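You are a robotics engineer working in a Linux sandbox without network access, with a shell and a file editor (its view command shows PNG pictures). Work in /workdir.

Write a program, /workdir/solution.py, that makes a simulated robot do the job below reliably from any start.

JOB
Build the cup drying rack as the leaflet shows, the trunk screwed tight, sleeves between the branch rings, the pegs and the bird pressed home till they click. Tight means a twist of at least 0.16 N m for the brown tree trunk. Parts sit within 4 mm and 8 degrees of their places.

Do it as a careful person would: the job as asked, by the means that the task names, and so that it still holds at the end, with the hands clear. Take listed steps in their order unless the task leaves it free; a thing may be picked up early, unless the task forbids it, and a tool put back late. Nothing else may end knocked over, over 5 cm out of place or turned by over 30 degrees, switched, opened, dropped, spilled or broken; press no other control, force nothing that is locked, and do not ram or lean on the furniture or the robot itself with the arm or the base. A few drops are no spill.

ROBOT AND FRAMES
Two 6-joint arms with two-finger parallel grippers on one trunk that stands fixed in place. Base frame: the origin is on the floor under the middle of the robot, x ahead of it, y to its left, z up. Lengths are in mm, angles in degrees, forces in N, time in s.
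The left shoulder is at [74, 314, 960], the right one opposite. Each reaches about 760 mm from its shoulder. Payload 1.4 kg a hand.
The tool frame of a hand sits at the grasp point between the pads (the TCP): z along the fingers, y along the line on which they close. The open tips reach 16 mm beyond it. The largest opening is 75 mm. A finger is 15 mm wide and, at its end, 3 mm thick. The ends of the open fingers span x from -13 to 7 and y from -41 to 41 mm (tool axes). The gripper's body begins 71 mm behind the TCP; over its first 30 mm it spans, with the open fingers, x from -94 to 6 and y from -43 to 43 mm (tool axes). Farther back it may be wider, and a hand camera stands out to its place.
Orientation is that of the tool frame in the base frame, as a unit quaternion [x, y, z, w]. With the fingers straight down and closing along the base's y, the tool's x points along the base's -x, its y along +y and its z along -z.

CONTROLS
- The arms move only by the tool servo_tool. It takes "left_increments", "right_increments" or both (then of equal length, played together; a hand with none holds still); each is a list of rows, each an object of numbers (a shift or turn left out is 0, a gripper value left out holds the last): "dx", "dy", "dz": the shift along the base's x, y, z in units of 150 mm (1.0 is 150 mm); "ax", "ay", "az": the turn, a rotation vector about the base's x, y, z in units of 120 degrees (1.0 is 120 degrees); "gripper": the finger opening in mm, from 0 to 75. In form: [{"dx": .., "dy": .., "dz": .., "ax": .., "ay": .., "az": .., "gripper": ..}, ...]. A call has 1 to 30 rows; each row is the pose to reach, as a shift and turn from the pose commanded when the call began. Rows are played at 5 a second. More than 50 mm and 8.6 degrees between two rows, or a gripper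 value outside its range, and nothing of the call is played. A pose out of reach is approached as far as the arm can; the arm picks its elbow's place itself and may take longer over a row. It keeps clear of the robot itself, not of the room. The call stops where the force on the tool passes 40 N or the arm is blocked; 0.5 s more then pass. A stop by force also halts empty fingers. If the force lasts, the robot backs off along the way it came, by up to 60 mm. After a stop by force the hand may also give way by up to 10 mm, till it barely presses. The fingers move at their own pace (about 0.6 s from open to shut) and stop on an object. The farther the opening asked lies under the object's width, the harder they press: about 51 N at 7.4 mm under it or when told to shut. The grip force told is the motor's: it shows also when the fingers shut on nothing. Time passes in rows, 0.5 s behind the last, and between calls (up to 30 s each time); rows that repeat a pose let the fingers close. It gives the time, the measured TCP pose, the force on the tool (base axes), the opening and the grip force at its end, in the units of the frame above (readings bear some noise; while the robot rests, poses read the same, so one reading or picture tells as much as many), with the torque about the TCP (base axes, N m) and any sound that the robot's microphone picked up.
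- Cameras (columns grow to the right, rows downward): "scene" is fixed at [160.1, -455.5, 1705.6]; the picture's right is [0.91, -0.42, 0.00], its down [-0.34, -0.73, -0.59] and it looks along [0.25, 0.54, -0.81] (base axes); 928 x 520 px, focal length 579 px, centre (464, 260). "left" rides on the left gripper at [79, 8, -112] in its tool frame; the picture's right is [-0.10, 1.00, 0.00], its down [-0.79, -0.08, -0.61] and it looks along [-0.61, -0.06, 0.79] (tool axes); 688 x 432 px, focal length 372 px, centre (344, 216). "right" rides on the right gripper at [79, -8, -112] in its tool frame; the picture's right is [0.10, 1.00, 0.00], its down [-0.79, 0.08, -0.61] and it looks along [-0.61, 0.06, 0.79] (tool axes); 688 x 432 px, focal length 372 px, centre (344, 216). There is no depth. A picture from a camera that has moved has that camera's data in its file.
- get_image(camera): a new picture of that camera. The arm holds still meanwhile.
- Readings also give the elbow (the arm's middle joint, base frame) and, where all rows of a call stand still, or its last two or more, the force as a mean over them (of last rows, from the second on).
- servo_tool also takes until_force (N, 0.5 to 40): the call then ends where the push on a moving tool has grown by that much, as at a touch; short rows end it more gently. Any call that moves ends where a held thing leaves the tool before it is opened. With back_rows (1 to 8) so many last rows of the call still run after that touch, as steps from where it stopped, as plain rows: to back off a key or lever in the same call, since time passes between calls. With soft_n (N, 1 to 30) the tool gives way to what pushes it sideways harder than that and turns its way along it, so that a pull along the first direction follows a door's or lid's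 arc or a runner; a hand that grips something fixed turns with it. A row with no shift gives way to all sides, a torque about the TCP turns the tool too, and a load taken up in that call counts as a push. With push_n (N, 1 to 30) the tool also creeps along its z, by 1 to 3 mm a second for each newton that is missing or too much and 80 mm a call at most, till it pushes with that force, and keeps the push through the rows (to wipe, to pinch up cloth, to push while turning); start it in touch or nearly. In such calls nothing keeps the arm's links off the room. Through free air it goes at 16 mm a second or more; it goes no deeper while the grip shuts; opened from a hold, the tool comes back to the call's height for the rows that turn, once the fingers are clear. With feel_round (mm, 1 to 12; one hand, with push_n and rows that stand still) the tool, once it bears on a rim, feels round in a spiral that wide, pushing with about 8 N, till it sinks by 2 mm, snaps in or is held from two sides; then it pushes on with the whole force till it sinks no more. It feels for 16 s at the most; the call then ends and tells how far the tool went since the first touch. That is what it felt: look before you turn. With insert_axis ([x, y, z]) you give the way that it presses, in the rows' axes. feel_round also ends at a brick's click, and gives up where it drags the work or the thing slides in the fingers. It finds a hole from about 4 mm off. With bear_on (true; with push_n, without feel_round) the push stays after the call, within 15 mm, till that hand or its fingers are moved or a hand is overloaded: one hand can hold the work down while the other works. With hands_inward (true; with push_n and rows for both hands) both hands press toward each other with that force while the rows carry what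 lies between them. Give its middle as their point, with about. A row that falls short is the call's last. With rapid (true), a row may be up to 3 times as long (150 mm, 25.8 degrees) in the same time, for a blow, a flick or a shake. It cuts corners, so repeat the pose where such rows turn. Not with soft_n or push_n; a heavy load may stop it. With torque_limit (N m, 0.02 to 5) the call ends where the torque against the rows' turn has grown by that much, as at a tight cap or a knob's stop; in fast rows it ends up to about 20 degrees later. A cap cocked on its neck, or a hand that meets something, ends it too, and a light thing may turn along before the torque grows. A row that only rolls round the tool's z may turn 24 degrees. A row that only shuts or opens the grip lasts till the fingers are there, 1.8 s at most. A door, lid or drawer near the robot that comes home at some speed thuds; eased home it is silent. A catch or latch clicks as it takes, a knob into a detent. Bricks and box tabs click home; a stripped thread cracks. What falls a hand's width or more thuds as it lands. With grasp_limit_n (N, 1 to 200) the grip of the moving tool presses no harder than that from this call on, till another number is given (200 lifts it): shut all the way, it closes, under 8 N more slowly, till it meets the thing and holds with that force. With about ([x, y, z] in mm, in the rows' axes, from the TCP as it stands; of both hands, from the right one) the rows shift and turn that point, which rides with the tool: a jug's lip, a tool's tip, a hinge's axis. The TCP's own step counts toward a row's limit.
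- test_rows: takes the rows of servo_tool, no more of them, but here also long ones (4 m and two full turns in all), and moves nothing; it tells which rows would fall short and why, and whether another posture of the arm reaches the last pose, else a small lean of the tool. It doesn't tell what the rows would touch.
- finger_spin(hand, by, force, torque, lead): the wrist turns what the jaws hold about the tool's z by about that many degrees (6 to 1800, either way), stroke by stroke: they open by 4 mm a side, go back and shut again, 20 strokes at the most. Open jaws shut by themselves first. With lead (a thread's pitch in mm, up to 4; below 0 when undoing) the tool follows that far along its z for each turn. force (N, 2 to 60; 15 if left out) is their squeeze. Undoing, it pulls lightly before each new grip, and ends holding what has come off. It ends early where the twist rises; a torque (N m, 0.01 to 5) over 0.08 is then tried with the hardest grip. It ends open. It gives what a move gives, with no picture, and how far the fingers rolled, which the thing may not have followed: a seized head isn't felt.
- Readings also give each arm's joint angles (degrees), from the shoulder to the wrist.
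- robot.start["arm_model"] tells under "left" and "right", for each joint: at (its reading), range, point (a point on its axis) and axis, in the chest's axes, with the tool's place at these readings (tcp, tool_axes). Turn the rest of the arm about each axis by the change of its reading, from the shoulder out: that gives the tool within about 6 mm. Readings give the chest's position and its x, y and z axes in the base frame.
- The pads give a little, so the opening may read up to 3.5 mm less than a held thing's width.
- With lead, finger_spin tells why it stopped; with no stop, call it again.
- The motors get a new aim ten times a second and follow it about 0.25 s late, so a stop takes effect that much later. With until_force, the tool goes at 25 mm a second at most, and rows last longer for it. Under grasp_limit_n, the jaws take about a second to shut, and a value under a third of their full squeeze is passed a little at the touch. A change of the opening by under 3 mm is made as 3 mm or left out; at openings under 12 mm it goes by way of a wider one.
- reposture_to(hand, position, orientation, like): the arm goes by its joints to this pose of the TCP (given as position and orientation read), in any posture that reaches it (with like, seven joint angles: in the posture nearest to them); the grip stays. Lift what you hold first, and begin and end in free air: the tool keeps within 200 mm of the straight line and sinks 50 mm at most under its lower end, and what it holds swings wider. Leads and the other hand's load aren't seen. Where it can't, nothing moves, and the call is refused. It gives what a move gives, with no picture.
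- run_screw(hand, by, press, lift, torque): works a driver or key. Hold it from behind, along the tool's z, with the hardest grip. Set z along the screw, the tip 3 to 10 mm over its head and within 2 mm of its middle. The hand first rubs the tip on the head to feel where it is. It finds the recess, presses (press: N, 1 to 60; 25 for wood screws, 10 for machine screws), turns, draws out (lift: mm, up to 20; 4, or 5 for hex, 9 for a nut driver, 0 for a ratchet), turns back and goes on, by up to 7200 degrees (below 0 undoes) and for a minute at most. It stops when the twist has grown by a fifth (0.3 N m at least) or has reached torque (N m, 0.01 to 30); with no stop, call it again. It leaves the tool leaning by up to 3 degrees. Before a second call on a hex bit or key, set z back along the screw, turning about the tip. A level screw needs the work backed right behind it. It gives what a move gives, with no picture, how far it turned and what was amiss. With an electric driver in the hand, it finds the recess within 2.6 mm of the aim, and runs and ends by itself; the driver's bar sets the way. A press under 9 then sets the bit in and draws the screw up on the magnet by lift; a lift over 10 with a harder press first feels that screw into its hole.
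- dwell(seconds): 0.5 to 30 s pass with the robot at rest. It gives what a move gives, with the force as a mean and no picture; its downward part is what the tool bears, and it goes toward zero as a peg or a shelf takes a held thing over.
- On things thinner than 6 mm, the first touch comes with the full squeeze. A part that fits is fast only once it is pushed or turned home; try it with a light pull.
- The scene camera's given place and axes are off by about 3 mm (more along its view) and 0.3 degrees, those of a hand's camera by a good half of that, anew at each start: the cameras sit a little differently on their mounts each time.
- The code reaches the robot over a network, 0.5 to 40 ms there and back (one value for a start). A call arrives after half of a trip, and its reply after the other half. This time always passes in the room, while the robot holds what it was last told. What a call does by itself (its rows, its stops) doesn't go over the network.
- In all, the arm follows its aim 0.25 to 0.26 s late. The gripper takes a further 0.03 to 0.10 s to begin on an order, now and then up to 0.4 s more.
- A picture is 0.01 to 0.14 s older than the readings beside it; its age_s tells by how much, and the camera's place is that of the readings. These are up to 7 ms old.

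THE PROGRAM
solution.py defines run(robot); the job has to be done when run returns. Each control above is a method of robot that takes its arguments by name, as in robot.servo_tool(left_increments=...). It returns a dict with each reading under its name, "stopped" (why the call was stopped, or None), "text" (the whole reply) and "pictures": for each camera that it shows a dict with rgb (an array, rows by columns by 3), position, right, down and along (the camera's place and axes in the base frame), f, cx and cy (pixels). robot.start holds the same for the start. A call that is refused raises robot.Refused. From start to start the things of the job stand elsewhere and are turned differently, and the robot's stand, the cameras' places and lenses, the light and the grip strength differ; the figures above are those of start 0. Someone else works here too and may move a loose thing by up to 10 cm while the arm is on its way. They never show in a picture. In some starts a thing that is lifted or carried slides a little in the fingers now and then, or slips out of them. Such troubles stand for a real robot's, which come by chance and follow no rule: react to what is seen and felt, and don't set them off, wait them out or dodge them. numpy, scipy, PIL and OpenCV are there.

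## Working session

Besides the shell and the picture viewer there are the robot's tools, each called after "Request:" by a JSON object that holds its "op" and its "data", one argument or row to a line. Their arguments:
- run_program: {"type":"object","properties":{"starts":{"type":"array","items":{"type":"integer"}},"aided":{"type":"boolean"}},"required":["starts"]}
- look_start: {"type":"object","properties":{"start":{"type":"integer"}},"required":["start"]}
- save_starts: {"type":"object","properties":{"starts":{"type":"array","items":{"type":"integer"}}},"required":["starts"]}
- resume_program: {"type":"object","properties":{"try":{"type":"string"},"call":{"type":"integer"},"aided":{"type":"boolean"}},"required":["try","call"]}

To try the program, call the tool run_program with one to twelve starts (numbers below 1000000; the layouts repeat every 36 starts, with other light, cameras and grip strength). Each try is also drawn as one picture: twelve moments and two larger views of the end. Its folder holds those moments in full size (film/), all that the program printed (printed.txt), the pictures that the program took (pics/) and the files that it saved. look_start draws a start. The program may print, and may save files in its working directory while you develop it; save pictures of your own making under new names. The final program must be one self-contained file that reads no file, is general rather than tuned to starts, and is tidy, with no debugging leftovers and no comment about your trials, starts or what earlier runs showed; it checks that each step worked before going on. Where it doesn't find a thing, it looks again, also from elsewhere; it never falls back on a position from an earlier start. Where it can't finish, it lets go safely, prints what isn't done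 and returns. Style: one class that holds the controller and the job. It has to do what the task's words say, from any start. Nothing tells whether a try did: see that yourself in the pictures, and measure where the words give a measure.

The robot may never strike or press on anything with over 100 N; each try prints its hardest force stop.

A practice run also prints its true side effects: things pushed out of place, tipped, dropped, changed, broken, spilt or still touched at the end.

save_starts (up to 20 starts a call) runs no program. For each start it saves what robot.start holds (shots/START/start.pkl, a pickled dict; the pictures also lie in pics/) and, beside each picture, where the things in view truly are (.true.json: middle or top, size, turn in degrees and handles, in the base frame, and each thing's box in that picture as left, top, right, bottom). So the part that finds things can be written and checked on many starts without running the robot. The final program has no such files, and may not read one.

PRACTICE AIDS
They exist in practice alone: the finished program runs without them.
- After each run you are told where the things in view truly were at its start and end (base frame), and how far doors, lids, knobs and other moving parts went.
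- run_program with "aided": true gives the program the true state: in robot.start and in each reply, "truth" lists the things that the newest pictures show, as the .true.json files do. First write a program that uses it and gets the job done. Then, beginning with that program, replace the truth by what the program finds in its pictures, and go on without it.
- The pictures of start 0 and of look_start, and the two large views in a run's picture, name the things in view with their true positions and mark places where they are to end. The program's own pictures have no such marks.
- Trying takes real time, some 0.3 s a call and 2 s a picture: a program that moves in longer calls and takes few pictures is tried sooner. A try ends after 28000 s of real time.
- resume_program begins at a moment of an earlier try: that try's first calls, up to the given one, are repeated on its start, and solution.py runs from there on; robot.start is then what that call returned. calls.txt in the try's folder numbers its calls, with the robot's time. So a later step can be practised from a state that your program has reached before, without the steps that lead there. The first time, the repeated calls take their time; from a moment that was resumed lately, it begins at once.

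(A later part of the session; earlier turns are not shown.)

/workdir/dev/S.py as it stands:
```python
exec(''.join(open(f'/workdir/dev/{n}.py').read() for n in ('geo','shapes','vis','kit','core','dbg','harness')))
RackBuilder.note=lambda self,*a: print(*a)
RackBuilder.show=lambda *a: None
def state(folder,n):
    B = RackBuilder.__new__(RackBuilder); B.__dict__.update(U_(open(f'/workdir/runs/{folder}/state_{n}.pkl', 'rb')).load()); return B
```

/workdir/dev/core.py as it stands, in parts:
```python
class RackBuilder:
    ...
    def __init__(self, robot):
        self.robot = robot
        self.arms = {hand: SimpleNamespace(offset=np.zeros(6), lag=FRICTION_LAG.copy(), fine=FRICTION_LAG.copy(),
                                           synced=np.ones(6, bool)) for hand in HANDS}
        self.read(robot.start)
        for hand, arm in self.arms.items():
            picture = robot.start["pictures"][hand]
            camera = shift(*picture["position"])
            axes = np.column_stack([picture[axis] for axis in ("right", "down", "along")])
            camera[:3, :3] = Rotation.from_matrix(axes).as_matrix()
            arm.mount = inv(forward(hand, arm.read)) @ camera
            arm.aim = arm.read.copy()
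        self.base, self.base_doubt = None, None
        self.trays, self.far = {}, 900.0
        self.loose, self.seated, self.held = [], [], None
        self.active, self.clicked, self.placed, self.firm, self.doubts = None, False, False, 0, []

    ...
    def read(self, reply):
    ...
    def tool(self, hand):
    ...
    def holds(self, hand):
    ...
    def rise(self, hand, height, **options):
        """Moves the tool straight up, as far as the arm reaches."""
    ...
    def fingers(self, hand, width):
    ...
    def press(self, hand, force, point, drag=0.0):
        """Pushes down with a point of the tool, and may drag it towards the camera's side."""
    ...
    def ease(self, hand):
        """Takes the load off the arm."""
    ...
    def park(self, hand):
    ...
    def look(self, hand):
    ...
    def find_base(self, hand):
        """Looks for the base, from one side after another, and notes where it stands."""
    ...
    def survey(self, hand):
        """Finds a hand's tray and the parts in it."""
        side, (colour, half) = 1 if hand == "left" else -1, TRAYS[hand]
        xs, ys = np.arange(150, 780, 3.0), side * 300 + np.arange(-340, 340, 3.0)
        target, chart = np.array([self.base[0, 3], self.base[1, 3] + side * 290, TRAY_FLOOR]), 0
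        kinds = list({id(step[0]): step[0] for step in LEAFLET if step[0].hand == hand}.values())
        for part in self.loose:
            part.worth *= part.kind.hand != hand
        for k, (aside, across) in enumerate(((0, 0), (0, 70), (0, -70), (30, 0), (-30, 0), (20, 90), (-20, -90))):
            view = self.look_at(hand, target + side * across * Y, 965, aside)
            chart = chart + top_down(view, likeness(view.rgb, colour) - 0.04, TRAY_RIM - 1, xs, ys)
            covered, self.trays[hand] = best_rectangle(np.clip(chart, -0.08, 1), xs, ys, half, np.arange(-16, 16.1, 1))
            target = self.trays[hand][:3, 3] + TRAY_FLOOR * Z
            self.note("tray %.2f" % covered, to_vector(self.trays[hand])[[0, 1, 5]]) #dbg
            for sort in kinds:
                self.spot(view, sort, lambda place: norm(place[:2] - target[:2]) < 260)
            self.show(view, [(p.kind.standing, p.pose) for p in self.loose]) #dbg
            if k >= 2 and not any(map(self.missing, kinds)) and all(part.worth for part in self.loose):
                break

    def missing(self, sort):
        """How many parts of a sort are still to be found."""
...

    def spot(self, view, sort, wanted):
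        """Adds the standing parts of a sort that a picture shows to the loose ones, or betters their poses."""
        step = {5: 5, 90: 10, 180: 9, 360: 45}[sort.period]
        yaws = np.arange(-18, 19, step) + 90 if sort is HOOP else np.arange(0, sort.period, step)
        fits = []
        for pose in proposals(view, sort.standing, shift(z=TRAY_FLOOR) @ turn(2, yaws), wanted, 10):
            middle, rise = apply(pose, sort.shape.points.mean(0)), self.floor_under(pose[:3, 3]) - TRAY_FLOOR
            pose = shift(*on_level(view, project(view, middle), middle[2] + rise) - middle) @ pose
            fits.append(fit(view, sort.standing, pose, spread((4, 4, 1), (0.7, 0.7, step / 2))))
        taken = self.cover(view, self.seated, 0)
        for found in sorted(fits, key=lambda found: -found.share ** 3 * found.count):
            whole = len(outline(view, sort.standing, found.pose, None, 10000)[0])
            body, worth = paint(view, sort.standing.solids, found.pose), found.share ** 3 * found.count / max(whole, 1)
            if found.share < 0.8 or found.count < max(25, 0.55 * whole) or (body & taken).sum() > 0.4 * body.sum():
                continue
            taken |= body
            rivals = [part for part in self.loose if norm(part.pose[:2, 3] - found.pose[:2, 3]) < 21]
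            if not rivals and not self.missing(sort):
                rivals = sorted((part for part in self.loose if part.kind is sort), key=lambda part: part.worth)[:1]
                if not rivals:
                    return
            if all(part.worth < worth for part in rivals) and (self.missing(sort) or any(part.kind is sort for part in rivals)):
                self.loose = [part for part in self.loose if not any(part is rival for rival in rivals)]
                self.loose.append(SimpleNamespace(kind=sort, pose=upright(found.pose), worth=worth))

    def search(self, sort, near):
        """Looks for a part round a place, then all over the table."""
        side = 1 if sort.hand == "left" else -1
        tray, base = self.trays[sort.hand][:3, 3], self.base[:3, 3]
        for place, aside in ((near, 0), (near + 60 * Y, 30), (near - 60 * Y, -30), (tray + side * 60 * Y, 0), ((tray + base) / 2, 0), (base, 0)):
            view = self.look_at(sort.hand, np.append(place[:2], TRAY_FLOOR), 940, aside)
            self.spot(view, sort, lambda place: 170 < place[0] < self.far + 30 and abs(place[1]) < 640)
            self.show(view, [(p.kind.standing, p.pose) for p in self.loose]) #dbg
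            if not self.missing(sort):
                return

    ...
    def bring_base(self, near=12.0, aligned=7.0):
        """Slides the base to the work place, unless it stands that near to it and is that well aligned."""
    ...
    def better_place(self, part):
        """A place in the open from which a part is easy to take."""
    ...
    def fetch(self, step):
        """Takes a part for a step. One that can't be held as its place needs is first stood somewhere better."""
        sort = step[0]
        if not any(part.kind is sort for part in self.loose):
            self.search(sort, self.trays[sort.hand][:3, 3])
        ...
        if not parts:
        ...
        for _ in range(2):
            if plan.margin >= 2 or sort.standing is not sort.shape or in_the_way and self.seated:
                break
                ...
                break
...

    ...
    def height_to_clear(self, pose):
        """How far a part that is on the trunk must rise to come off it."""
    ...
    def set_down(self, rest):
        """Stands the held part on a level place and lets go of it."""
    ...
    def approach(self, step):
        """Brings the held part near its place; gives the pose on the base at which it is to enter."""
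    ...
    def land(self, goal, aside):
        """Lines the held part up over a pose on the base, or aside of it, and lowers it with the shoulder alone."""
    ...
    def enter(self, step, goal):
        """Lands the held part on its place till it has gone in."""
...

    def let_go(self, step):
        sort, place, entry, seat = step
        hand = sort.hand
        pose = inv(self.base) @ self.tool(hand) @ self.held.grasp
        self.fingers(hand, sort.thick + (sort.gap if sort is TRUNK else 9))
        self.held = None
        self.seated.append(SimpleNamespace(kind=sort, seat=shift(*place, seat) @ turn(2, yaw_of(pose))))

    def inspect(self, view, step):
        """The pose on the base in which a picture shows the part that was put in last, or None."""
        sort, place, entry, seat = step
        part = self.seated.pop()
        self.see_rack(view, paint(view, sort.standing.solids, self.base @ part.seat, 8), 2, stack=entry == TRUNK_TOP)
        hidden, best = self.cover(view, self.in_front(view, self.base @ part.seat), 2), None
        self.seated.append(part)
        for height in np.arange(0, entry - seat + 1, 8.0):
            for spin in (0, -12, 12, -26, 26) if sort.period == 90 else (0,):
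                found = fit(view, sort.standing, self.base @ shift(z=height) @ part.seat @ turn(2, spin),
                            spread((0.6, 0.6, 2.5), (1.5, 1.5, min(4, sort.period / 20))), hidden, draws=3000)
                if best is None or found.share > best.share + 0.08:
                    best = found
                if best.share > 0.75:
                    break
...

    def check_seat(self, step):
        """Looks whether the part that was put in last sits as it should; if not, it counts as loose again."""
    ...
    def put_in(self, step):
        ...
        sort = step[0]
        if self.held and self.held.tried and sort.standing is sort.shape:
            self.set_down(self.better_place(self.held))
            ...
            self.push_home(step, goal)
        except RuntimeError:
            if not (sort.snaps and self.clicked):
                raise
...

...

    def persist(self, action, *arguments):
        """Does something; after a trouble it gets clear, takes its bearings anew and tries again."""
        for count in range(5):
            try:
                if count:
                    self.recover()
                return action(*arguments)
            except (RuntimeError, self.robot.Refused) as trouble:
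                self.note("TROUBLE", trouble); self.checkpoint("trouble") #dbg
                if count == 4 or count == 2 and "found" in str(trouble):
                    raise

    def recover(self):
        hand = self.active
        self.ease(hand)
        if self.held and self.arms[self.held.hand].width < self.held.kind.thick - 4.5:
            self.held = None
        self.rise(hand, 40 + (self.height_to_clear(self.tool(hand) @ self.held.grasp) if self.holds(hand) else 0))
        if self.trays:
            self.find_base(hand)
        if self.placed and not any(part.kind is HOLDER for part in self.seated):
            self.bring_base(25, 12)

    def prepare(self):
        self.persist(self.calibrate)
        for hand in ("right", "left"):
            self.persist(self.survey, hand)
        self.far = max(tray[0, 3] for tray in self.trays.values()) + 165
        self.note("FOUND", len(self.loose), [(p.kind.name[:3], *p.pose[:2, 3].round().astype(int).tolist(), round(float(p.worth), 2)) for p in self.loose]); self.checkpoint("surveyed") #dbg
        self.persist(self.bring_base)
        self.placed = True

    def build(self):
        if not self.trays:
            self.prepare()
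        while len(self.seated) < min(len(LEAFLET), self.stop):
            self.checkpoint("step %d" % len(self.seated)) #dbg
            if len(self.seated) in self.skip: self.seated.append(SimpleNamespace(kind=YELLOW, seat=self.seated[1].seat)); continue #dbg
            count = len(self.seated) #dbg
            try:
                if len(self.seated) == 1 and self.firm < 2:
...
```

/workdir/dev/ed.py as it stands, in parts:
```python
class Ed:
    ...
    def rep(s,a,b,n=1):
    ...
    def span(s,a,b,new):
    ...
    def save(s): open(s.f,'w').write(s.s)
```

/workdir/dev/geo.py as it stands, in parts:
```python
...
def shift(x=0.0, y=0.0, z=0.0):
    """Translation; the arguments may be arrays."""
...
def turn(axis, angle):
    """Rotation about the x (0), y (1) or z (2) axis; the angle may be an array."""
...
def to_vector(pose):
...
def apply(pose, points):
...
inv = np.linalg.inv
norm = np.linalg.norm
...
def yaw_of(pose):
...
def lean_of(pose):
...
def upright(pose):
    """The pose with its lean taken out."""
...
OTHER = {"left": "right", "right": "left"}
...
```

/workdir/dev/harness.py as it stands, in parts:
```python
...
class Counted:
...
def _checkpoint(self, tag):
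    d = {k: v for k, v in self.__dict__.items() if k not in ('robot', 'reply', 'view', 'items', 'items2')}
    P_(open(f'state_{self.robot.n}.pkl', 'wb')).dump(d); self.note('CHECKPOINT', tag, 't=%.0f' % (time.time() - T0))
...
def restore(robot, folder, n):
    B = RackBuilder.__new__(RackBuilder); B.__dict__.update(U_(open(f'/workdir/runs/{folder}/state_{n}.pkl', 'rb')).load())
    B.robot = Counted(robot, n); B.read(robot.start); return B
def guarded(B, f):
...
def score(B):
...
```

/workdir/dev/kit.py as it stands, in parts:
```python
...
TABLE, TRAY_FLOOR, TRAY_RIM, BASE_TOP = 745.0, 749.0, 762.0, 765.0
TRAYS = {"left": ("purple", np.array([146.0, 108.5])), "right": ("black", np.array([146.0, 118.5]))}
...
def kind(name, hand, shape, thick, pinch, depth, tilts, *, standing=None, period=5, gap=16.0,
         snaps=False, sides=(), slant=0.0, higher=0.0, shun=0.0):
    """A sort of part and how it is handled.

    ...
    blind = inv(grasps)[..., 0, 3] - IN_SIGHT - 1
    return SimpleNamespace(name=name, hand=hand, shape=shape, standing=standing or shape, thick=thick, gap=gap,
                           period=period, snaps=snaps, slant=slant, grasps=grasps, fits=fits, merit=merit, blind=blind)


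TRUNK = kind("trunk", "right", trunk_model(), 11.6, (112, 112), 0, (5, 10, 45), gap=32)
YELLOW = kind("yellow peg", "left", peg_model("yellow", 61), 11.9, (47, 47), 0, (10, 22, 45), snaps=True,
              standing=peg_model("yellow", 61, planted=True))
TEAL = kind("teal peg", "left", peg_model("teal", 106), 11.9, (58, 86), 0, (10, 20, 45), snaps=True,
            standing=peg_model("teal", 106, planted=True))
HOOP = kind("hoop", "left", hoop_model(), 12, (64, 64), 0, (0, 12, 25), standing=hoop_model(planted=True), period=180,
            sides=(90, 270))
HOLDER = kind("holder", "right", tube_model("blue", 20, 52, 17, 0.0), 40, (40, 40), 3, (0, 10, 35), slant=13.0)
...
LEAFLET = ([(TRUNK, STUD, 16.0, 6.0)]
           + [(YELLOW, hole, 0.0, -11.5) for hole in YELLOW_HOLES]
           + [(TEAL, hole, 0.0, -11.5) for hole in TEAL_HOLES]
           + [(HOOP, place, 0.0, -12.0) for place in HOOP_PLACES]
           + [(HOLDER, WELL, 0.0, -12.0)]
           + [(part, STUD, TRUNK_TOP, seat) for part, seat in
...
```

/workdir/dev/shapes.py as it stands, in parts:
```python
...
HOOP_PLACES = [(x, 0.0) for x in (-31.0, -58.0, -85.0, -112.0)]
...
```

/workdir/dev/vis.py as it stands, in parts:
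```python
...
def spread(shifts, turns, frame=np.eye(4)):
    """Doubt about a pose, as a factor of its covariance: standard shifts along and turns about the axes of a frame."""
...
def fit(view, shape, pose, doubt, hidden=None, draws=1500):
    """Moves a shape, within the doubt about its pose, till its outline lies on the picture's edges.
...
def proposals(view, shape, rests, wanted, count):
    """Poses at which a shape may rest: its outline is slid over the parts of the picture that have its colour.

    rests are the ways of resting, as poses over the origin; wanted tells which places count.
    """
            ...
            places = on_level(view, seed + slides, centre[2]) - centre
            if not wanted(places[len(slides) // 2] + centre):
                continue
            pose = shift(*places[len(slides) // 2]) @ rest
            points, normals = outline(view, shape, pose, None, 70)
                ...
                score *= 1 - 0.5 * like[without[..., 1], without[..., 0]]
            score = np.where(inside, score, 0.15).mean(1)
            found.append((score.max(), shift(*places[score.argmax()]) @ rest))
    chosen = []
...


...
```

```bash
cd /workdir/dev; cat > h3.py <<'EOF'
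exec(open('M.py').read())
import collections
C=collections.Counter()
for d in sorted(glob.glob('/workdir/runs/04[267]_start*')):
    if not os.path.exists(d+'/truth.pkl'): continue
    T=pickle.load(open(d+'/truth.pkl','rb'))
    hist={}; base=None
    for n,tr in T:
        b=[t for t in tr if 'base' in t['name']]
        if b: b=b[0]; base=shift(*b['centre'][:2],0)@turn(2,b['yaw'])
        if base is None: continue
        for t in tr:
            if 'hoop' in t['name']:
                p=apply(inv(base),t['centre'])
                if abs(p[1])<6 and abs(p[2]-788)<2 and -120<p[0]<-20:
                    k=int(np.argmin([abs(p[0]-h[0]) for h in HOOP_PLACES]))
                    hist.setdefault(k,[]).append((n,round(p[0]-HOOP_PLACES[k][0],1),t.get('tilt'),t['centre'][2]))
    s=''
    for k in sorted(hist):
        h=hist[k]; C[h[-1][2]]+=1
        if h[-1][2]>=3:
            ch=[h[0]]+[b for a,b in zip(h,h[1:]) if a[2]!=b[2]]
            print(d[-12:],k,' '.join('%d:%s/%s/%d'%c for c in ch), 'last',h[-1], 'end',T[-1][0])
print(sorted(C.items()))
EOF
python3 h3.py; grep -E "CHECK hoop|step 1[0-3]" ../runs/047_start96/log.txt | cut -c1-110
```

```text
/042_start45 0 432:-1.0/3/789 489:-1.0/4/789 646:-2.4/5/789 732:-2.4/6/788 last (862, np.float64(-2.4), 6, 788.0) end 862
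/042_start46 0 461:0.5/1/789 466:-2.3/3/789 493:-2.3/4/789 619:-2.3/5/789 715:-3.0/6/788 last (784, np.float64(-3.0), 6, 788.0) end 784
/042_start52 1 584:0.0/0/788 608:-2.0/6/788 last (884, np.float64(3.0), 6, 788.0) end 884
/042_start52 3 661:-0.2/1/789 666:-1.6/4/789 718:-1.6/5/788 725:-2.2/4/789 751:-2.2/5/789 812:-2.2/6/788 last (884, np.float64(-3.0), 6, 788.0) end 884
/042_start69 0 486:-0.1/1/789 491:-1.4/3/789 642:-2.8/4/789 759:-2.8/5/789 last (794, np.float64(-2.8), 5, 789.0) end 794
/042_start69 1 512:-0.5/1/789 517:-1.9/3/789 last (794, np.float64(-1.9), 3, 789.0) end 794
/046_start70 1 485:0.5/1/789 490:-1.7/3/789 546:-1.7/4/789 689:-1.7/5/789 last (746, np.float64(-1.7), 5, 789.0) end 746
/046_start73 0 496:-0.6/1/787 501:-1.4/3/787 624:-2.8/4/787 648:-1.4/3/787 653:-2.3/5/787 680:-2.3/6/787 734:-3.7/7/787 last (844, np.float64(-3.7), 7, 787.0) end 844
/046_start73 1 543:-0.2/2/789 648:2.5/5/787 last (648, np.float64(2.5), 5, 787.0) end 844
/046_start78 3 509:-1.4/1/789 514:0.7/2/789 539:1.5/4/789 563:1.5/5/789 630:2.9/6/788 last (724, np.float64(2.9), 6, 788.0) end 724
/046_start84 0 461:-0.9/2/789 542:2.0/3/789 646:-1.6/4/788 652:-1.6/3/789 777:-2.3/4/788 783:-2.3/3/789 last (819, np.float64(-2.3), 3, 789.0) end 819
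047_start103 2 556:-2.1/4/789 601:-2.9/5/789 687:-3.5/6/788 last (790, np.float64(-3.5), 6, 788.0) end 790
/047_start96 1 497:2.0/4/789 580:2.8/5/789 660:2.8/6/788 last (782, np.float64(2.8), 6, 788.0) end 782
/047_start96 2 522:-0.2/1/789 527:2.6/4/789 636:2.6/5/789 724:3.4/6/788 last (782, np.float64(3.4), 6, 788.0) end 782
/047_start96 3 546:0.2/0/789 551:1.6/3/789 last (782, np.float64(1.6), 3, 789.0) end 782
[(0, 125), (1, 1), (3, 3), (5, 3), (6, 8), (7, 1)]
 453   CHECK hoop 0.92/219 [-0.  -0.1 -0. ] lean 0.1 yaw -0.0 click False base 1.00/187 by [ 1.9  0.2  1.4  0.
 453 CHECKPOINT step 10 t=830
 497   CHECK hoop 0.97/224 [-0.1  0.3 -0.2] lean 3.5 yaw -0.2 click False base 0.97/146 by [ 0.4 -0.6  1.3 -0.
 497 CHECKPOINT step 11 t=895
 527   CHECK hoop 0.99/207 [-0.2  0.1  0.5] lean 3.9 yaw -0.2 click False base 0.97/110 by [ 0.1 -0.7  1.3 -0.
 527 CHECKPOINT step 12 t=933
 551   CHECK hoop 0.94/214 [0.  0.2 0. ] lean 2.9 yaw -0.0 click False base 1.00/84 by [-0.6 -0.9  1.8 -0.3 -0
 551 CHECKPOINT step 13 t=966
```

```bash
cd /workdir; ls runs/047_start96 | grep -v -E "^o0|state_" ; sed -n 520,530p runs/047_start96/calls.txt | cut -c1-400; awk '/CHECKPOINT step 11/,/CHECKPOINT step 12/' runs/047_start96/log.txt | cut -c1-170
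```

```text
calls.txt
film
film.png
log.txt
meta.pkl
pics
printed.txt
solution.py
truth.pkl
520 910.1 s servo_tool
521 911.6 s servo_tool
522 911.6 s get_image
523 913.3 s servo_tool
524 914.4 s servo_tool
525 915.9 s servo_tool
526 917.6 s servo_tool
527 917.6 s get_image
528 922.3 s servo_tool
529 923.6 s servo_tool
530 923.6 s get_image
 497 CHECKPOINT step 11 t=895
 497 plan hoop [343. 233. 748.] worth 15.9 margin 4.1
 497 take hoop [343. 233. 748.] tilt 10 z 64 [-13.  16. 126.  28.  -2. -12.]
 500   seen 0.85/192 [ 0.2 -1.2  0.5  0.2 -0.5 -0.3]
 504   grip 11.0 off [ 1.2 -1.2  0.2  0.   0.1  0.1] moved [0.1 0.2 0.4]
 507   lifted held 0.91/160 by [ 1.7 -0.2 -0.7 -0.  -0.9  0.5] sw -0.5
 507   enter margin 4.9 [-57.  44.  76.  49.   1.  -1.]
 509     at [-86.3  42.2  25.7] lean 0.2 held 0.93/161 by [ 0.1  0.1 -0.1  0.1 -0.  -0.1] sw -0.2 base 0.98/108 by [ 0.1  0.5  0.5 -0.1  0.1 -0.1]
 513     at [-86.6  -1.1   9.8] lean 0.1 held 0.94/164 by [-0.2  0.5  0.7  0.1  0.2 -0.4] sw -0.1 base 0.97/119 by [ 0.9 -0.   0.2 -0.2  0.1  0.2]
 517       lined up in 4 [ 0.1 -0.4  0.2] from 3.2 [[0.2, 0.0, -0.0], [-0.5, 0.1, nan], [0.3, 0.1, nan], [0.1, nan, nan]]
 518     at [-85.5  -4.    9.8] lean 0.5 held 0.95/166 by [ 0.  -0.1 -0.  -0.   0.  -0.1] sw -0.1 base 0.99/124 by [ 0.5  0.4  0.1 -0.  -0.  -0. ]
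 518       lined up in 0 [0.2 0.3 0.2] from 0.4 []
 519       dropped [-85.6   1.3  -4.2]
 522     at [-85.2   0.8 -10.9] lean 1.6 held 0.89/88 by [-0.  -0.3 -0.1 -0.1  0.2  0.1] sw -0.0 base 0.95/93 by [-0.2  0.8 -0.9 -0.1 -0.2  0.1]
 522   IN hoop attempt (0.3, 0) []
 527   CHECK hoop 0.99/207 [-0.2  0.1  0.5] lean 3.9 yaw -0.2 click False base 0.97/110 by [ 0.1 -0.7  1.3 -0.3 -0.2  0.2]
 527 CHECKPOINT step 12 t=933
```

```bash
cd /workdir/dev; cat ex.sh; cat > e24.py <<'EOF'
def exp(B):
    def tr(tag):
        r = B.robot.get_image(camera='left')
        b = [t for t in r['truth'] if 'base' in t['name']][0]; base = shift(*b['centre'][:2], 0) @ turn(2, b['yaw'])
        hs = [(round(float(apply(inv(base), t['centre'])[0])), t['tilt'], t['centre'][2]) for t in r['truth'] if 'hoop' in t['name'] and abs(apply(inv(base), t['centre'])[1]) < 8]
        a = B.arms['left']
        print(tag, to_vector(inv(B.base) @ B.tool('left'))[:3].round(1), 'lead', (a.aim - a.read).round(1), 'w', a.width, sorted(hs))
    for k in (11, 12):
        step = LEAFLET[k]
        B.fetch(step); B.clicked = False
        goal = B.approach(step); B.enter(step, goal); tr('in')
        B.press('left', 6, B.held.grasp[:3, 3]); tr('pressed')
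        B.ease('left'); tr('eased')
        B.let_go(step); tr('open')
        for _ in range(4):
            B.rise('left', 8); tr('up')
        B.check_seat(step)
EOF
./ex.sh e24.py 047_start96 497 2>&1 | tail -3
```

```text
#!/bin/bash
# ex.sh file folder call : experiment on a restored state
cd /workdir; cat dev/geo.py dev/shapes.py dev/vis.py dev/kit.py dev/core.py dev/dbg.py dev/harness.py $1 > solution.py
echo "
def run(robot):
    B = restore(robot, '$2', $3); guarded(B, lambda: exp(B))" >> solution.py
python3 -c "exec(open('/workdir/solution.py').read())"
cat: e24.py: No such file or directory
```

Request:
{"op": "resume_program", "data": {
  "try": "047_start96",
  "call": 497,
  "aided": true
}}

```text
start 96: the program ran to its end; ended at 876 s after 0 calls; force stops 0; side effects: none; picture: runs/048_start96/film.png
truly, at the start (base frame, mm): green rack base middle [447.0, -28.0, 763.0], turned -100.0 degrees; white plate hoop middle [351.0, 309.0, 784.0], turned -90.0 degrees; white plate hoop middle [351.0, 269.0, 784.0], turned -90.0 degrees; white plate hoop middle [351.0, 229.0, 784.0], turned -90.0 degrees; white plate hoop middle [352.0, 189.0, 784.0], turned -90.0 degrees; blue spoon holder middle [325.0, -242.0, 775.0], turned 92.0 degrees; large green branch ring middle [520.0, -252.0, 762.0], turned 92.0 degrees; brown trunk sleeve middle [375.0, -346.0, 759.0], turned 92.0 degrees; medium orange branch ring middle [418.0, -249.0, 762.0], turned 92.0 degrees; brown trunk sleeve middle [373.0, -386.0, 759.0], turned 90.0 degrees; small pink branch ring middle [445.0, -369.0, 762.0], turned 92.0 degrees; short yellow peg middle [471.0, 325.0, 780.0], turned 90.0 degrees; short yellow peg middle [471.0, 275.0, 780.0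], turned 90.0 degrees; short yellow peg middle [471.0, 225.0, 780.0], turned 90.0 degrees; short yellow peg middle [472.0, 175.0, 780.0], turned 90.0 degrees; tall teal peg middle [521.0, 325.0, 803.0], turned 90.0 degrees
truly, at the end (base frame, mm): green rack base middle [383.0, -25.0, 763.0], turned 36.0 degrees; white plate hoop middle [358.0, -43.0, 788.0], turned -145.0 degrees; white plate hoop middle [337.0, -57.0, 789.0], turned -145.0 degrees; white plate hoop middle [351.0, 229.0, 784.0], turned -90.0 degrees; white plate hoop middle [352.0, 189.0, 784.0], turned -90.0 degrees; blue spoon holder middle [325.0, -242.0, 775.0], turned 92.0 degrees; large green branch ring middle [520.0, -252.0, 762.0], turned 92.0 degrees; brown trunk sleeve middle [375.0, -346.0, 759.0], turned 92.0 degrees; medium orange branch ring middle [418.0, -249.0, 762.0], turned 92.0 degrees; brown trunk sleeve middle [373.0, -386.0, 759.0], turned 90.0 degrees; small pink branch ring middle [445.0, -369.0, 762.0], turned 92.0 degrees; short yellow peg middle [429.0, 32.0, 784.0], turned 31.0 degrees; short yellow peg middle [475.0, -33.0, 784.0], turned 66.0 degrees; short yellow peg middle [405.0, 65.0, 784.0], turned 66.0 degrees; tall teal peg middle [463.0, 56.0, 807.0], turned 49.0 degrees; tall teal peg middle [486.0, 24.0, 807.0], turned 66.0 degrees
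CRASH 497 NameError("name 'exp' is not defined")
seated 11 calls 497 real 699
```

```bash
cd /workdir; dev/ex.sh dev/e24.py 047_start96 497 2>&1 | tail -3
```

```text
(no output)
```

Request:
{"op": "resume_program", "data": {
  "try": "047_start96",
  "call": 497,
  "aided": true
}}

```text
start 96: the program ran to its end; ended at 961 s after 76 calls; force stops 0; side effects: none; picture: runs/049_start96/film.png
truly, at the start (base frame, mm): green rack base middle [447.0, -28.0, 763.0], turned -100.0 degrees; white plate hoop middle [351.0, 309.0, 784.0], turned -90.0 degrees; white plate hoop middle [351.0, 269.0, 784.0], turned -90.0 degrees; white plate hoop middle [351.0, 229.0, 784.0], turned -90.0 degrees; white plate hoop middle [352.0, 189.0, 784.0], turned -90.0 degrees; blue spoon holder middle [325.0, -242.0, 775.0], turned 92.0 degrees; large green branch ring middle [520.0, -252.0, 762.0], turned 92.0 degrees; brown trunk sleeve middle [375.0, -346.0, 759.0], turned 92.0 degrees; medium orange branch ring middle [418.0, -249.0, 762.0], turned 92.0 degrees; brown trunk sleeve middle [373.0, -386.0, 759.0], turned 90.0 degrees; small pink branch ring middle [445.0, -369.0, 762.0], turned 92.0 degrees; short yellow peg middle [471.0, 325.0, 780.0], turned 90.0 degrees; short yellow peg middle [471.0, 275.0, 780.0], turned 90.0 degrees; short yellow peg middle [471.0, 225.0, 780.0], turned 90.0 degrees; short yellow peg middle [472.0, 175.0, 780.0], turned 90.0 degrees; tall teal peg middle [521.0, 325.0, 803.0], turned 90.0 degrees
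truly, at the end (base frame, mm): green rack base middle [383.0, -25.0, 763.0], turned 36.0 degrees; white plate hoop middle [358.0, -43.0, 788.0], turned -145.0 degrees; white plate hoop middle [338.0, -57.0, 789.0], turned -144.0 degrees; white plate hoop middle [316.0, -73.0, 789.0], turned -144.0 degrees; white plate hoop middle [292.0, -90.0, 788.0], turned -144.0 degrees; blue spoon holder middle [325.0, -242.0, 775.0], turned 92.0 degrees; large green branch ring middle [520.0, -252.0, 762.0], turned 92.0 degrees; brown trunk sleeve middle [375.0, -346.0, 759.0], turned 92.0 degrees; medium orange branch ring middle [418.0, -249.0, 762.0], turned 92.0 degrees; brown trunk sleeve middle [373.0, -386.0, 759.0], turned 90.0 degrees; small pink branch ring middle [445.0, -369.0, 762.0], turned 92.0 degrees; short yellow peg middle [452.0, 0.0, 784.0], turned 44.0 degrees; short yellow peg middle [475.0, -33.0, 784.0], turned 66.0 degrees; tall teal peg middle [463.0, 56.0, 807.0], turned 49.0 degrees; tall teal peg middle [486.0, 24.0, 807.0], turned 66.0 degrees; tall teal peg middle [509.0, -9.0, 807.0], turned 70.0 degrees
in [-84.9   1.   52.4] lead [-0.1  2.5  0.9  0.5 -0.  -0. ] w 11.0 [(-85, 1, 789.0), (-56, 4, 789.0), (-31, 0, 788.0)]
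pressed [-84.8   1.   51.9] lead [-0.   3.3  0.9 -0.1  0.1 -0. ] w 11.0 [(-85, 1, 789.0), (-56, 4, 789.0), (-31, 0, 788.0)]
eased [-84.8   0.4  53.5] lead [ 0.   0.1  0.1 -0.1  0.1  0. ] w 11.0 [(-85, 1, 789.0), (-56, 4, 789.0), (-31, 0, 788.0)]
open [-84.7   0.2  53.6] lead [ 0.   0.1  0.2 -0.1  0.1  0. ] w 21.0 [(-82, 4, 789.0), (-56, 4, 789.0), (-31, 0, 788.0)]
up [-84.5  -1.8  60.6] lead [-0.  -2.  -0.5  1.2  0.1  0. ] w 21.0 [(-84, 2, 789.0), (-56, 4, 789.0), (-31, 0, 788.0)]
up [-84.5  -0.3  64.9] lead [-0.  -1.8 -1.1  1.4  0.  -0. ] w 21.0 [(-84, 2, 789.0), (-56, 4, 789.0), (-31, 0, 788.0)]
up [-84.6   0.2  71.4] lead [ 0.  -1.5 -1.4  1.6  0.   0. ] w 21.0 [(-84, 2, 789.0), (-56, 4, 789.0), (-31, 0, 788.0)]
up [-84.7   3.   75. ] lead [ 0.  -1.8 -1.3  1.4 -0.  -0. ] w 21.0 [(-84, 2, 789.0), (-56, 4, 789.0), (-31, 0, 788.0)]
in [-113.5   -0.6   53.6] lead [ 0.1  2.1  1.   0.9  0.  -0. ] w 10.9 [(-112, 0, 789.0), (-82, 4, 789.0), (-55, 4, 789.0), (-31, 0, 788.0)]
pressed [-113.7   -0.6   52.5] lead [0.  3.3 0.9 0.2 0.  0.1] w 10.9 [(-112, 0, 789.0), (-82, 4, 789.0), (-55, 4, 789.0), (-31, 0, 788.0)]
eased [-114.    -1.4   54.2] lead [ 0.1  0.1  0.1 -0.1  0.1 -0. ] w 10.9 [(-112, 0, 789.0), (-82, 4, 789.0), (-55, 4, 789.0), (-31, 0, 788.0)]
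open [-113.7   -1.5   54.3] lead [ 0.   0.2  0.2 -0.1  0.1 -0.1] w 20.9 [(-112, 0, 788.0), (-82, 4, 789.0), (-55, 4, 789.0), (-31, 0, 788.0)]
up [-113.7   -2.7   62.8] lead [ 0.  -1.7 -0.6  1.2  0.1 -0.1] w 20.9 [(-112, 0, 788.0), (-82, 4, 789.0), (-55, 4, 789.0), (-31, 0, 788.0)]
up [-114.4   -0.4   68.6] lead [ 0.1 -1.7 -1.1  1.3  0.  -0. ] w 20.9 [(-112, 0, 788.0), (-82, 4, 789.0), (-55, 4, 789.0), (-31, 0, 788.0)]
up [-113.8   -0.8   74.2] lead [-0.  -2.  -0.8  1.4  0.  -0. ] w 20.9 [(-112, 0, 788.0), (-82, 4, 789.0), (-55, 4, 789.0), (-31, 0, 788.0)]
up [-113.7   -0.2   78.9] lead [-0.  -1.9 -1.2  1.6 -0.  -0. ] w 20.9 [(-112, 0, 788.0), (-82, 4, 789.0), (-55, 4, 789.0), (-31, 0, 788.0)]
seated 13 calls 573 real 101
```

```bash
cd /workdir/dev; cat > e24.py <<'EOF'
def exp(B):
    def tr(tag):
        r = B.robot.get_image(camera='left')
        b = [t for t in r['truth'] if 'base' in t['name']][0]; base = shift(*b['centre'][:2], 0) @ turn(2, b['yaw'])
        hs = [(round(float(apply(inv(base), t['centre'])[0])), t['tilt']) for t in r['truth'] if 'hoop' in t['name'] and abs(apply(inv(base), t['centre'])[1]) < 8]
        a = B.arms['left']
        print(tag, to_vector(inv(B.base) @ B.tool('left'))[:3].round(1), 'w', a.width, sorted(hs)[0], end=' | ')
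    step = LEAFLET[11]
    B.fetch(step); B.clicked = False
    goal = B.approach(step); B.enter(step, goal); tr('in')
    B.press('left', 6, B.held.grasp[:3, 3])
    B.ease('left'); tr('eased'); print()
    for mode in (1, 0, 1, 0, 1, 0, 2, 2):
        if mode == 1: B.fingers('left', 14); tr('14')
        if mode == 2:
            B.fingers('left', 13); tr('13')
        B.fingers('left', 21); tr('21')
        B.fingers('left', 0); tr('shut'); print()
EOF
cd ..; dev/ex.sh dev/e24.py 047_start96 497 2>&1 | tail -3
```

```text
(no output)
```

Request:
{"op": "resume_program", "data": {
  "try": "047_start96",
  "call": 497,
  "aided": true
}}

```text
start 96: the program ran to its end; ended at 946 s after 69 calls; force stops 0; side effects: dryer hoop is still touched; picture: runs/050_start96/film.png
truly, at the start (base frame, mm): green rack base middle [447.0, -28.0, 763.0], turned -100.0 degrees; white plate hoop middle [351.0, 309.0, 784.0], turned -90.0 degrees; white plate hoop middle [351.0, 269.0, 784.0], turned -90.0 degrees; white plate hoop middle [351.0, 229.0, 784.0], turned -90.0 degrees; white plate hoop middle [352.0, 189.0, 784.0], turned -90.0 degrees; blue spoon holder middle [325.0, -242.0, 775.0], turned 92.0 degrees; large green branch ring middle [520.0, -252.0, 762.0], turned 92.0 degrees; brown trunk sleeve middle [375.0, -346.0, 759.0], turned 92.0 degrees; medium orange branch ring middle [418.0, -249.0, 762.0], turned 92.0 degrees; brown trunk sleeve middle [373.0, -386.0, 759.0], turned 90.0 degrees; small pink branch ring middle [445.0, -369.0, 762.0], turned 92.0 degrees; short yellow peg middle [471.0, 325.0, 780.0], turned 90.0 degrees; short yellow peg middle [471.0, 275.0, 780.0], turned 90.0 degrees; short yellow peg middle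 [471.0, 225.0, 780.0], turned 90.0 degrees; short yellow peg middle [472.0, 175.0, 780.0], turned 90.0 degrees; tall teal peg middle [521.0, 325.0, 803.0], turned 90.0 degrees
truly, at the end (base frame, mm): green rack base middle [383.0, -25.0, 763.0], turned 36.0 degrees; white plate hoop middle [358.0, -43.0, 788.0], turned -145.0 degrees; white plate hoop middle [338.0, -57.0, 789.0], turned -144.0 degrees; white plate hoop middle [314.0, -75.0, 789.0], turned -144.0 degrees; white plate hoop middle [352.0, 189.0, 784.0], turned -90.0 degrees; blue spoon holder middle [325.0, -242.0, 775.0], turned 92.0 degrees; large green branch ring middle [520.0, -252.0, 762.0], turned 92.0 degrees; brown trunk sleeve middle [375.0, -346.0, 759.0], turned 92.0 degrees; medium orange branch ring middle [418.0, -249.0, 762.0], turned 92.0 degrees; brown trunk sleeve middle [373.0, -386.0, 759.0], turned 90.0 degrees; small pink branch ring middle [445.0, -369.0, 762.0], turned 92.0 degrees; short yellow peg middle [452.0, 0.0, 784.0], turned 44.0 degrees; short yellow peg middle [475.0, -33.0, 784.0], turned 66.0 degrees; tall teal peg middle [486.0, 24.0, 807.0], turned 66.0 degrees; tall teal peg middle [509.0, -9.0, 807.0], turned 70.0 degrees; brown tree trunk middle [374.0, 12.0, 852.0], turned 142.0 degrees
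in [-85.8   1.   52.2] w 11.0 (-85, 1) | eased [-85.9   0.3  53.8] w 11.0 (-85, 1) | 
14 [-85.7   0.2  53.9] w 14.0 (-85, 0) | 21 [-86.    0.2  53.9] w 21.0 (-85, 0) | shut [-85.7   0.2  53.9] w 11.0 (-85, 0) | 
21 [-86.    0.2  53.9] w 21.0 (-85, 0) | shut [-85.7   0.3  53.9] w 11.0 (-85, 0) | 
14 [-86.    0.3  53.9] w 14.0 (-85, 0) | 21 [-85.7   0.3  53.9] w 21.0 (-85, 0) | shut [-85.9   0.2  53.9] w 11.0 (-85, 0) | 
21 [-85.9   0.2  53.9] w 21.0 (-85, 0) | shut [-85.9   0.2  53.9] w 11.0 (-85, 0) | 
14 [-85.9   0.2  53.9] w 14.0 (-85, 0) | 21 [-85.9   0.2  53.9] w 21.0 (-86, 3) | shut [-85.9   0.2  54. ] w 11.0 (-85, 0) | 
21 [-85.8   0.1  54. ] w 21.0 (-85, 0) | shut [-85.8   0.1  54. ] w 11.0 (-85, 0) | 
13 [-85.6   0.2  54. ] w 13.0 (-85, 0) | 21 [-85.8   0.1  54. ] w 21.0 (-85, 0) | shut [-86.    0.1  54. ] w 11.0 (-85, 0) | 
13 [-85.8   0.1  54. ] w 13.0 (-85, 0) | 21 [-86.    0.1  54. ] w 21.0 (-85, 0) | shut [-85.5   0.1  54. ] w 11.0 (-85, 0) | 
seated 11 calls 566 real 89
```

```bash
cd /workdir/dev; cp core.py core_047.py; cp vis.py vis_047.py; cat > /tmp/p.py <<'EOF'
exec(open('ed.py').read())
e=Ed('vis.py')
e.rep("rests are the ways of resting, as poses over the origin; wanted tells which places count.","rests are the ways of resting, as poses over the origin; wanted tells which of many places count.")
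e.rep("""            if not wanted(places[len(slides) // 2] + centre):
                continue
""","""            allowed = wanted(places + centre)
            if not allowed.any():
                continue
""")
e.rep("score = np.where(inside, score, 0.15).mean(1)\n","score = np.where(inside, score, 0.15).mean(1) * allowed\n")
e.save()
e=Ed('kit.py')
e.rep("""standing=standing or shape, thick=thick, gap=gap,
                           period=period, snaps=snaps, slant=slant, grasps=grasps, fits=fits, merit=merit, blind=blind)""",
"""standing=standing or shape, planted=bool(standing),
                           thick=thick, gap=gap, period=period, snaps=snaps, slant=slant,
                           grasps=grasps, fits=fits, merit=merit, blind=blind)""")
e.save()
e=Ed('core.py')
e.rep("self.spot(view, sort, lambda place: norm(place[:2] - target[:2]) < 260)","self.spot(view, sort, self.trays[hand], half + (-10 if sort.planted else 110))")
e.span('    def spot(self, view, sort, wanted):','            middle, rise = apply(pose','''    def spot(self, view, sort, frame, half):
        """Adds the parts of a sort that a picture shows standing in a rectangle to the loose ones, or betters them."""
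        others = np.array([(0, 0)] + [part.pose[:2, 3] for part in self.loose if part.kind is not sort and part.worth])

        def wanted(places):
            free = norm(places[:, None, :2] - others, axis=-1).min(1) > (35 if sort.planted else 0)
            return free & (np.abs(apply(inv(frame), places)[:, :2]) < half).all(1)

        step = {5: 5, 90: 10, 180: 5, 360: 45}[sort.period]
        yaws = np.arange(0, sort.period, step)
        if sort is HOOP:
            yaws = yaw_of(self.trays[sort.hand]) + 90 + step * np.arange(-1, 2)
        fits = []
        for pose in proposals(view, sort.standing, shift(z=TRAY_FLOOR) @ turn(2, yaws), wanted, 12):
''')
e.rep("self.spot(view, sort, lambda place: 170 < place[0] < self.far + 30 and abs(place[1]) < 640)","self.spot(view, sort, shift(self.far / 2 + 100), (self.far / 2 - 70, 640))")
e.rep("if plan.margin >= 2 or sort.standing is not sort.shape or","if plan.margin >= 2 or sort.planted or")
e.rep("if self.held and self.held.tried and sort.standing is sort.shape:","if self.held and self.held.tried and not sort.planted:")
e.save()
EOF
cat ed.py; python3 /tmp/p.py; grep -n "def spot" -A22 core.py
cat > h4.py <<'EOF'
exec(open('S.py').read()); M={}; exec(open('M.py').read(),M)
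import re
tot=0
for d in sorted(glob.glob('/workdir/runs/04[67]_start*')):
    f=os.path.basename(d); L=open(d+'/log.txt').read().split('\n')
    k=[i for i,l in enumerate(L) if 'FOUND' in l][0]; n=int(L[k].split()[0])
    B=state(f,n); old=B.loose; B.loose=[]
    V=M['mviews'](f); out=[]
    T=pickle.load(open(d+'/truth.pkl','rb'))
    t0=time.time()
    for l in L[:k]:
        if ' tray 0' not in l: continue
        v=M['ld'](V[int(l.split()[0])])
        if v.hand!='left': continue
        for sort in (YELLOW,TEAL,HOOP): B.spot(v,sort,B.trays['left'],TRAYS['left'][1]-10)
        out.append(''.join(str(4-B.missing(s)) for s in (YELLOW,TEAL,HOOP)))
    print(f,out,[round(float(p.worth),2) for p in B.loose if p.kind is HOOP],'far',[int(min(norm((p.pose-q.pose)[:2,3]) for q in old if q.kind is p.kind)) for p in B.loose if min(norm((p.pose-q.pose)[:2,3]) for q in old if q.kind is p.kind)>8],'%.0fs'%(time.time()-t0))
EOF
python3 h4.py
```

```text
class Ed:
    def __init__(s,f): s.f='/workdir/dev/'+f; s.s=open(s.f).read()
    def rep(s,a,b,n=1):
        assert s.s.count(a)==n,(s.s.count(a),a); s.s=s.s.replace(a,b)
    def span(s,a,b,new):
        assert s.s.count(a)==1,(s.s.count(a),a)
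        i=s.s.index(a); j=s.s.index(b,i+1) if b else len(s.s); s.s=s.s[:i]+new+s.s[j:]
    def save(s): open(s.f,'w').write(s.s)
387:    def spot(self, view, sort, frame, half):
388-        """Adds the parts of a sort that a picture shows standing in a rectangle to the loose ones, or betters them."""
389-        others = np.array([(0, 0)] + [part.pose[:2, 3] for part in self.loose if part.kind is not sort and part.worth])
390-
391-        def wanted(places):
392-            free = norm(places[:, None, :2] - others, axis=-1).min(1) > (35 if sort.planted else 0)
393-            return free & (np.abs(apply(inv(frame), places)[:, :2]) < half).all(1)
394-
395-        step = {5: 5, 90: 10, 180: 5, 360: 45}[sort.period]
396-        yaws = np.arange(0, sort.period, step)
397-        if sort is HOOP:
398-            yaws = yaw_of(self.trays[sort.hand]) + 90 + step * np.arange(-1, 2)
399-        fits = []
400-        for pose in proposals(view, sort.standing, shift(z=TRAY_FLOOR) @ turn(2, yaws), wanted, 12):
401-            middle, rise = apply(pose, sort.shape.points.mean(0)), self.floor_under(pose[:3, 3]) - TRAY_FLOOR
402-            pose = shift(*on_level(view, project(view, middle), middle[2] + rise) - middle) @ pose
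403-            fits.append(fit(view, sort.standing, pose, spread((4, 4, 1), (0.7, 0.7, step / 2))))
404-        taken = self.cover(view, self.seated, 0)
405-        for found in sorted(fits, key=lambda found: -found.share ** 3 * found.count):
406-            whole = len(outline(view, sort.standing, found.pose, None, 10000)[0])
407-            body, worth = paint(view, sort.standing.solids, found.pose), found.share ** 3 * found.count / max(whole, 1)
408-            if found.share < 0.8 or found.count < max(25, 0.55 * whole) or (body & taken).sum() > 0.4 * body.sum():
409-                continue
046_start39 ['443', '444', '444'] [0.69, 0.67, 0.78, 0.62] far [] 5s
046_start47 ['442', '444', '444'] [0.7, 0.62, 0.67, 0.66] far [] 6s
046_start52 ['333', '444', '444'] [0.71, 0.55, 0.47, 0.64] far [] 6s
046_start57 ['333', '444', '444'] [0.78, 0.63, 0.78, 0.81] far [] 6s
046_start70 ['443', '443', '444', '444'] [0.7, 0.73, 0.72, 0.77] far [] 7s
046_start72 ['442', '443', '444'] [0.69, 0.58, 0.73, 0.63] far [] 6s
046_start73 ['333', '444', '444'] [0.71, 0.57, 0.75, 0.5] far [] 6s
046_start76 ['332', '433', '444'] [0.8, 0.69, 0.65, 0.54] far [] 6s
046_start77 ['332', '433', '444'] [0.6, 0.64, 0.51, 0.8] far [] 6s
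046_start78 ['444', '444', '444'] [0.83, 0.78, 0.75, 0.67] far [] 6s
046_start84 ['342', '444', '444'] [0.59, 0.59, 0.61, 0.64] far [] 6s
046_start85 ['442', '444', '444'] [0.66, 0.45, 0.76, 0.61] far [] 6s
047_start101 ['333', '433', '444'] [0.66, 0.63, 0.59, 0.65] far [] 6s
047_start102 ['331', '442', '444'] [0.71, 0.61, 0.79, 0.56] far [] 5s
047_start103 ['341', '441', '443', '444', '444', '444'] [0.73, 0.78, 0.6, 0.68] far [41] 12s
047_start107 ['443', '444', '444'] [0.61, 0.52, 0.53, 0.52] far [] 6s
047_start79 ['443', '444', '444'] [0.71, 0.55, 0.57, 0.76] far [] 6s
047_start80 ['331', '444', '444'] [0.63, 0.81, 0.61, 0.48] far [] 5s
047_start90 ['443', '444', '444'] [0.62, 0.59, 0.67, 0.71] far [] 5s
047_start92 ['333', '444', '444'] [0.59, 0.59, 0.78, 0.57] far [] 6s
047_start95 ['444', '444', '444'] [0.71, 0.57, 0.63, 0.66] far [] 6s
047_start96 ['332', '443', '444', '444', '444'] [0.91, 0.76, 0.49, 0.69] far [] 11s
047_start97 ['332', '443', '444'] [0.6, 0.71, 0.71, 0.66] far [] 6s
047_start99 ['443', '444', '444'] [0.72, 0.75, 0.78, 0.59] far [8] 5s
```

```bash
cd /workdir/dev; cat > /tmp/p.py <<'EOF'
exec(open('ed.py').read())
e=Ed('core.py')
e.span('    def let_go(self, step):','    def inspect(self','''    def let_go(self, step):
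        """Opens the fingers and counts the part as seated."""
        sort, place, entry, seat = step
        pose = self.tool(sort.hand) @ self.held.grasp
        if sort is HOOP:
            self.free_hoop(pose)
        else:
            self.fingers(sort.hand, sort.thick + (sort.gap if sort is TRUNK else 9))
        self.held = None
        self.seated.append(SimpleNamespace(kind=sort, seat=shift(*place, seat) @ turn(2, yaw_of(inv(self.base) @ pose))))

    def free_hoop(self, pose):
        """Lets go of a hoop gently. If it tips in the play of its holes, the fingers stand it up again."""
        for widths in ((14, 21), (0, 14, 21), (0, 14, 21), (0, 14, 21)):
            for width in widths:
                self.fingers(HOOP.hand, width)
            found = fit(self.look(HOOP.hand), HOOP.standing, pose, spread(1, (0.3, 3, 0.3)), draws=3000)
            self.note("  freed %.2f/%d lean %.1f" % (found.share, found.count, lean_of(inv(self.base) @ found.pose))) #dbg
            if found.share < 0.6 or lean_of(inv(self.base) @ found.pose) < 2.3:
                return

''')
e.span('    def persist(self, action',None,'''    def persist(self, action, *arguments):
        """Does something; after a trouble it gets clear, takes its bearings anew and tries again."""
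        for count in range(6):
            try:
                if count:
                    self.recover(thorough=count in (2, 4))
                return action(*arguments)
            except self.troubles as trouble:
                self.note("TROUBLE", trouble); self.checkpoint("trouble") #dbg
                if not isinstance(trouble, RuntimeError): self.note("ODD", traceback.format_exc()[-700:]) #dbg
                if count == 5:
                    raise

    def back_off(self):
        """Lifts the working hand, with what it still holds, away from the work."""
        hand = self.active
        self.ease(hand)
        if self.held and self.arms[self.held.hand].width < self.held.kind.thick - 4.5:
            self.held = None
        self.rise(hand, 40 + (self.height_to_clear(self.tool(hand) @ self.held.grasp) if self.holds(hand) else 0))

    def recover(self, thorough):
        """Backs off and looks where the base stands now; if thorough, also where the loose parts stand."""
        hand = self.active
        self.back_off()
        if self.trays:
            self.find_base(hand)
        if self.placed and thorough and not self.held:
            self.survey(hand)
        if self.placed and not any(part.kind is HOLDER for part in self.seated):
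            self.bring_base(25, 12)

    def prepare(self):
        """Calibrates the arms, finds the parts, and brings the base within reach of both hands."""
        self.persist(self.calibrate)
        for hand in ("right", "left"):
            self.persist(self.survey, hand)
        self.far = max(tray[0, 3] for tray in self.trays.values()) + 165
        self.note("FOUND", len(self.loose), [(p.kind.name[:3], *p.pose[:2, 3].round().astype(int).tolist(), round(float(p.worth), 2)) for p in self.loose]); self.checkpoint("surveyed") #dbg
        self.persist(self.bring_base)
        self.placed = True

    def assemble(self):
        """Takes the leaflet's steps in their order."""
        for index, step in enumerate(LEAFLET):
            if index < len(self.seated) and self.firm >= 2 or index >= self.stop: continue #dbg
            self.checkpoint("step %d" % len(self.seated)) #dbg
            self.persist(self.install, index)
            if step[0] is TRUNK:
                self.persist(self.screw_trunk)
                self.persist(self.find_base, TRUNK.hand)
                self.persist(self.bring_base, 25, 12)

    def withdraw(self):
        """Stands a part that is still held back in its tray, and takes both hands clear."""
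        self.back_off()
        if self.held:
            sort = self.held.kind
            self.set_down(shift(z=4) @ upright(self.held.origin) if sort.planted else self.better_place(self.held))
        for hand in (self.active, OTHER[self.active]):
            self.park(hand)

    def report(self):
        """Prints what is not done, or not sure."""
        left = [step[0].name for step in LEAFLET[len(self.seated):]]
        if left:
            self.doubts.append("not put in: " + ", ".join(left))
        if self.firm < 2:
            self.doubts.append("the trunk is not screwed tight")
        print("Not done or not sure: " + "; ".join(self.doubts) if self.doubts else "The rack is built.")

    def build(self):
        """Does the job. Where it can't go on, it lets go safely and tells what is left."""
        try:
            if self.trays: self.prepare = lambda: None if self.placed else (self.persist(self.bring_base), setattr(self, "placed", True)) #dbg
            self.prepare()
            self.assemble()
        except self.troubles as trouble:
            self.note("GAVE UP", len(self.seated), trouble) #dbg
            self.doubts.append(str(trouble))
        self.checkpoint("end") #dbg
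        for _ in range(3):
            try:
                self.withdraw()
                break
            except self.troubles as trouble:
                print("Could not get clear at once:", trouble)
        self.report()
        score(self) #dbg
''')
e.rep('''        self.robot = robot
''','''        self.robot, self.troubles = robot, (RuntimeError, ValueError, robot.Refused)
''')
e.rep('self.active, self.clicked, self.placed, self.firm, self.doubts = None, False, False, 0, []','''self.active, self.clicked, self.placed, self.firm, self.doubts = "right", False, False, 0, []''')
e.rep("except RuntimeError:\n            if not (sort.snaps","except self.troubles:\n            if not (sort.snaps")
e.save()
e=Ed('harness.py')
e.rep("('robot', 'reply', 'view', 'items', 'items2')","('robot', 'reply', 'view', 'items', 'items2', 'troubles', 'prepare')")
e.rep("B.robot = Counted(robot, n);","B.robot = Counted(robot, n); B.troubles = (RuntimeError, ValueError, robot.Refused);")
e.save()
EOF
python3 /tmp/p.py; grep -n "self.active" core.py
```

```text
21:        self.active, self.clicked, self.placed, self.firm, self.doubts = "right", False, False, 0, []
156:        if self.active != hand:
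158:            self.active = hand
460:            self.find_base(self.active)
473:            worth = steps + np.minimum(margins[steps - 1, np.arange(len(holds))], 12) / 6 - tilt / 30 + (hand == self.active)
1056:        hand = self.active
1064:        hand = self.active
1100:        for hand in (self.active, OTHER[self.active]):
```

```bash
cd /workdir; cat > dev/e25.py <<'EOF'
def exp(B):
    B.stop = 12; B.assemble()
    def bad(step, goal): 
        B.land(goal, (6, 0)); raise RuntimeError("test trouble")
    B.enter = bad; B.stop = 13
    B.persist = lambda action, *a: action(*a)
    B.build()
EOF
dev/ex.sh dev/e25.py 047_start96 497
```

```text
(no output)
```

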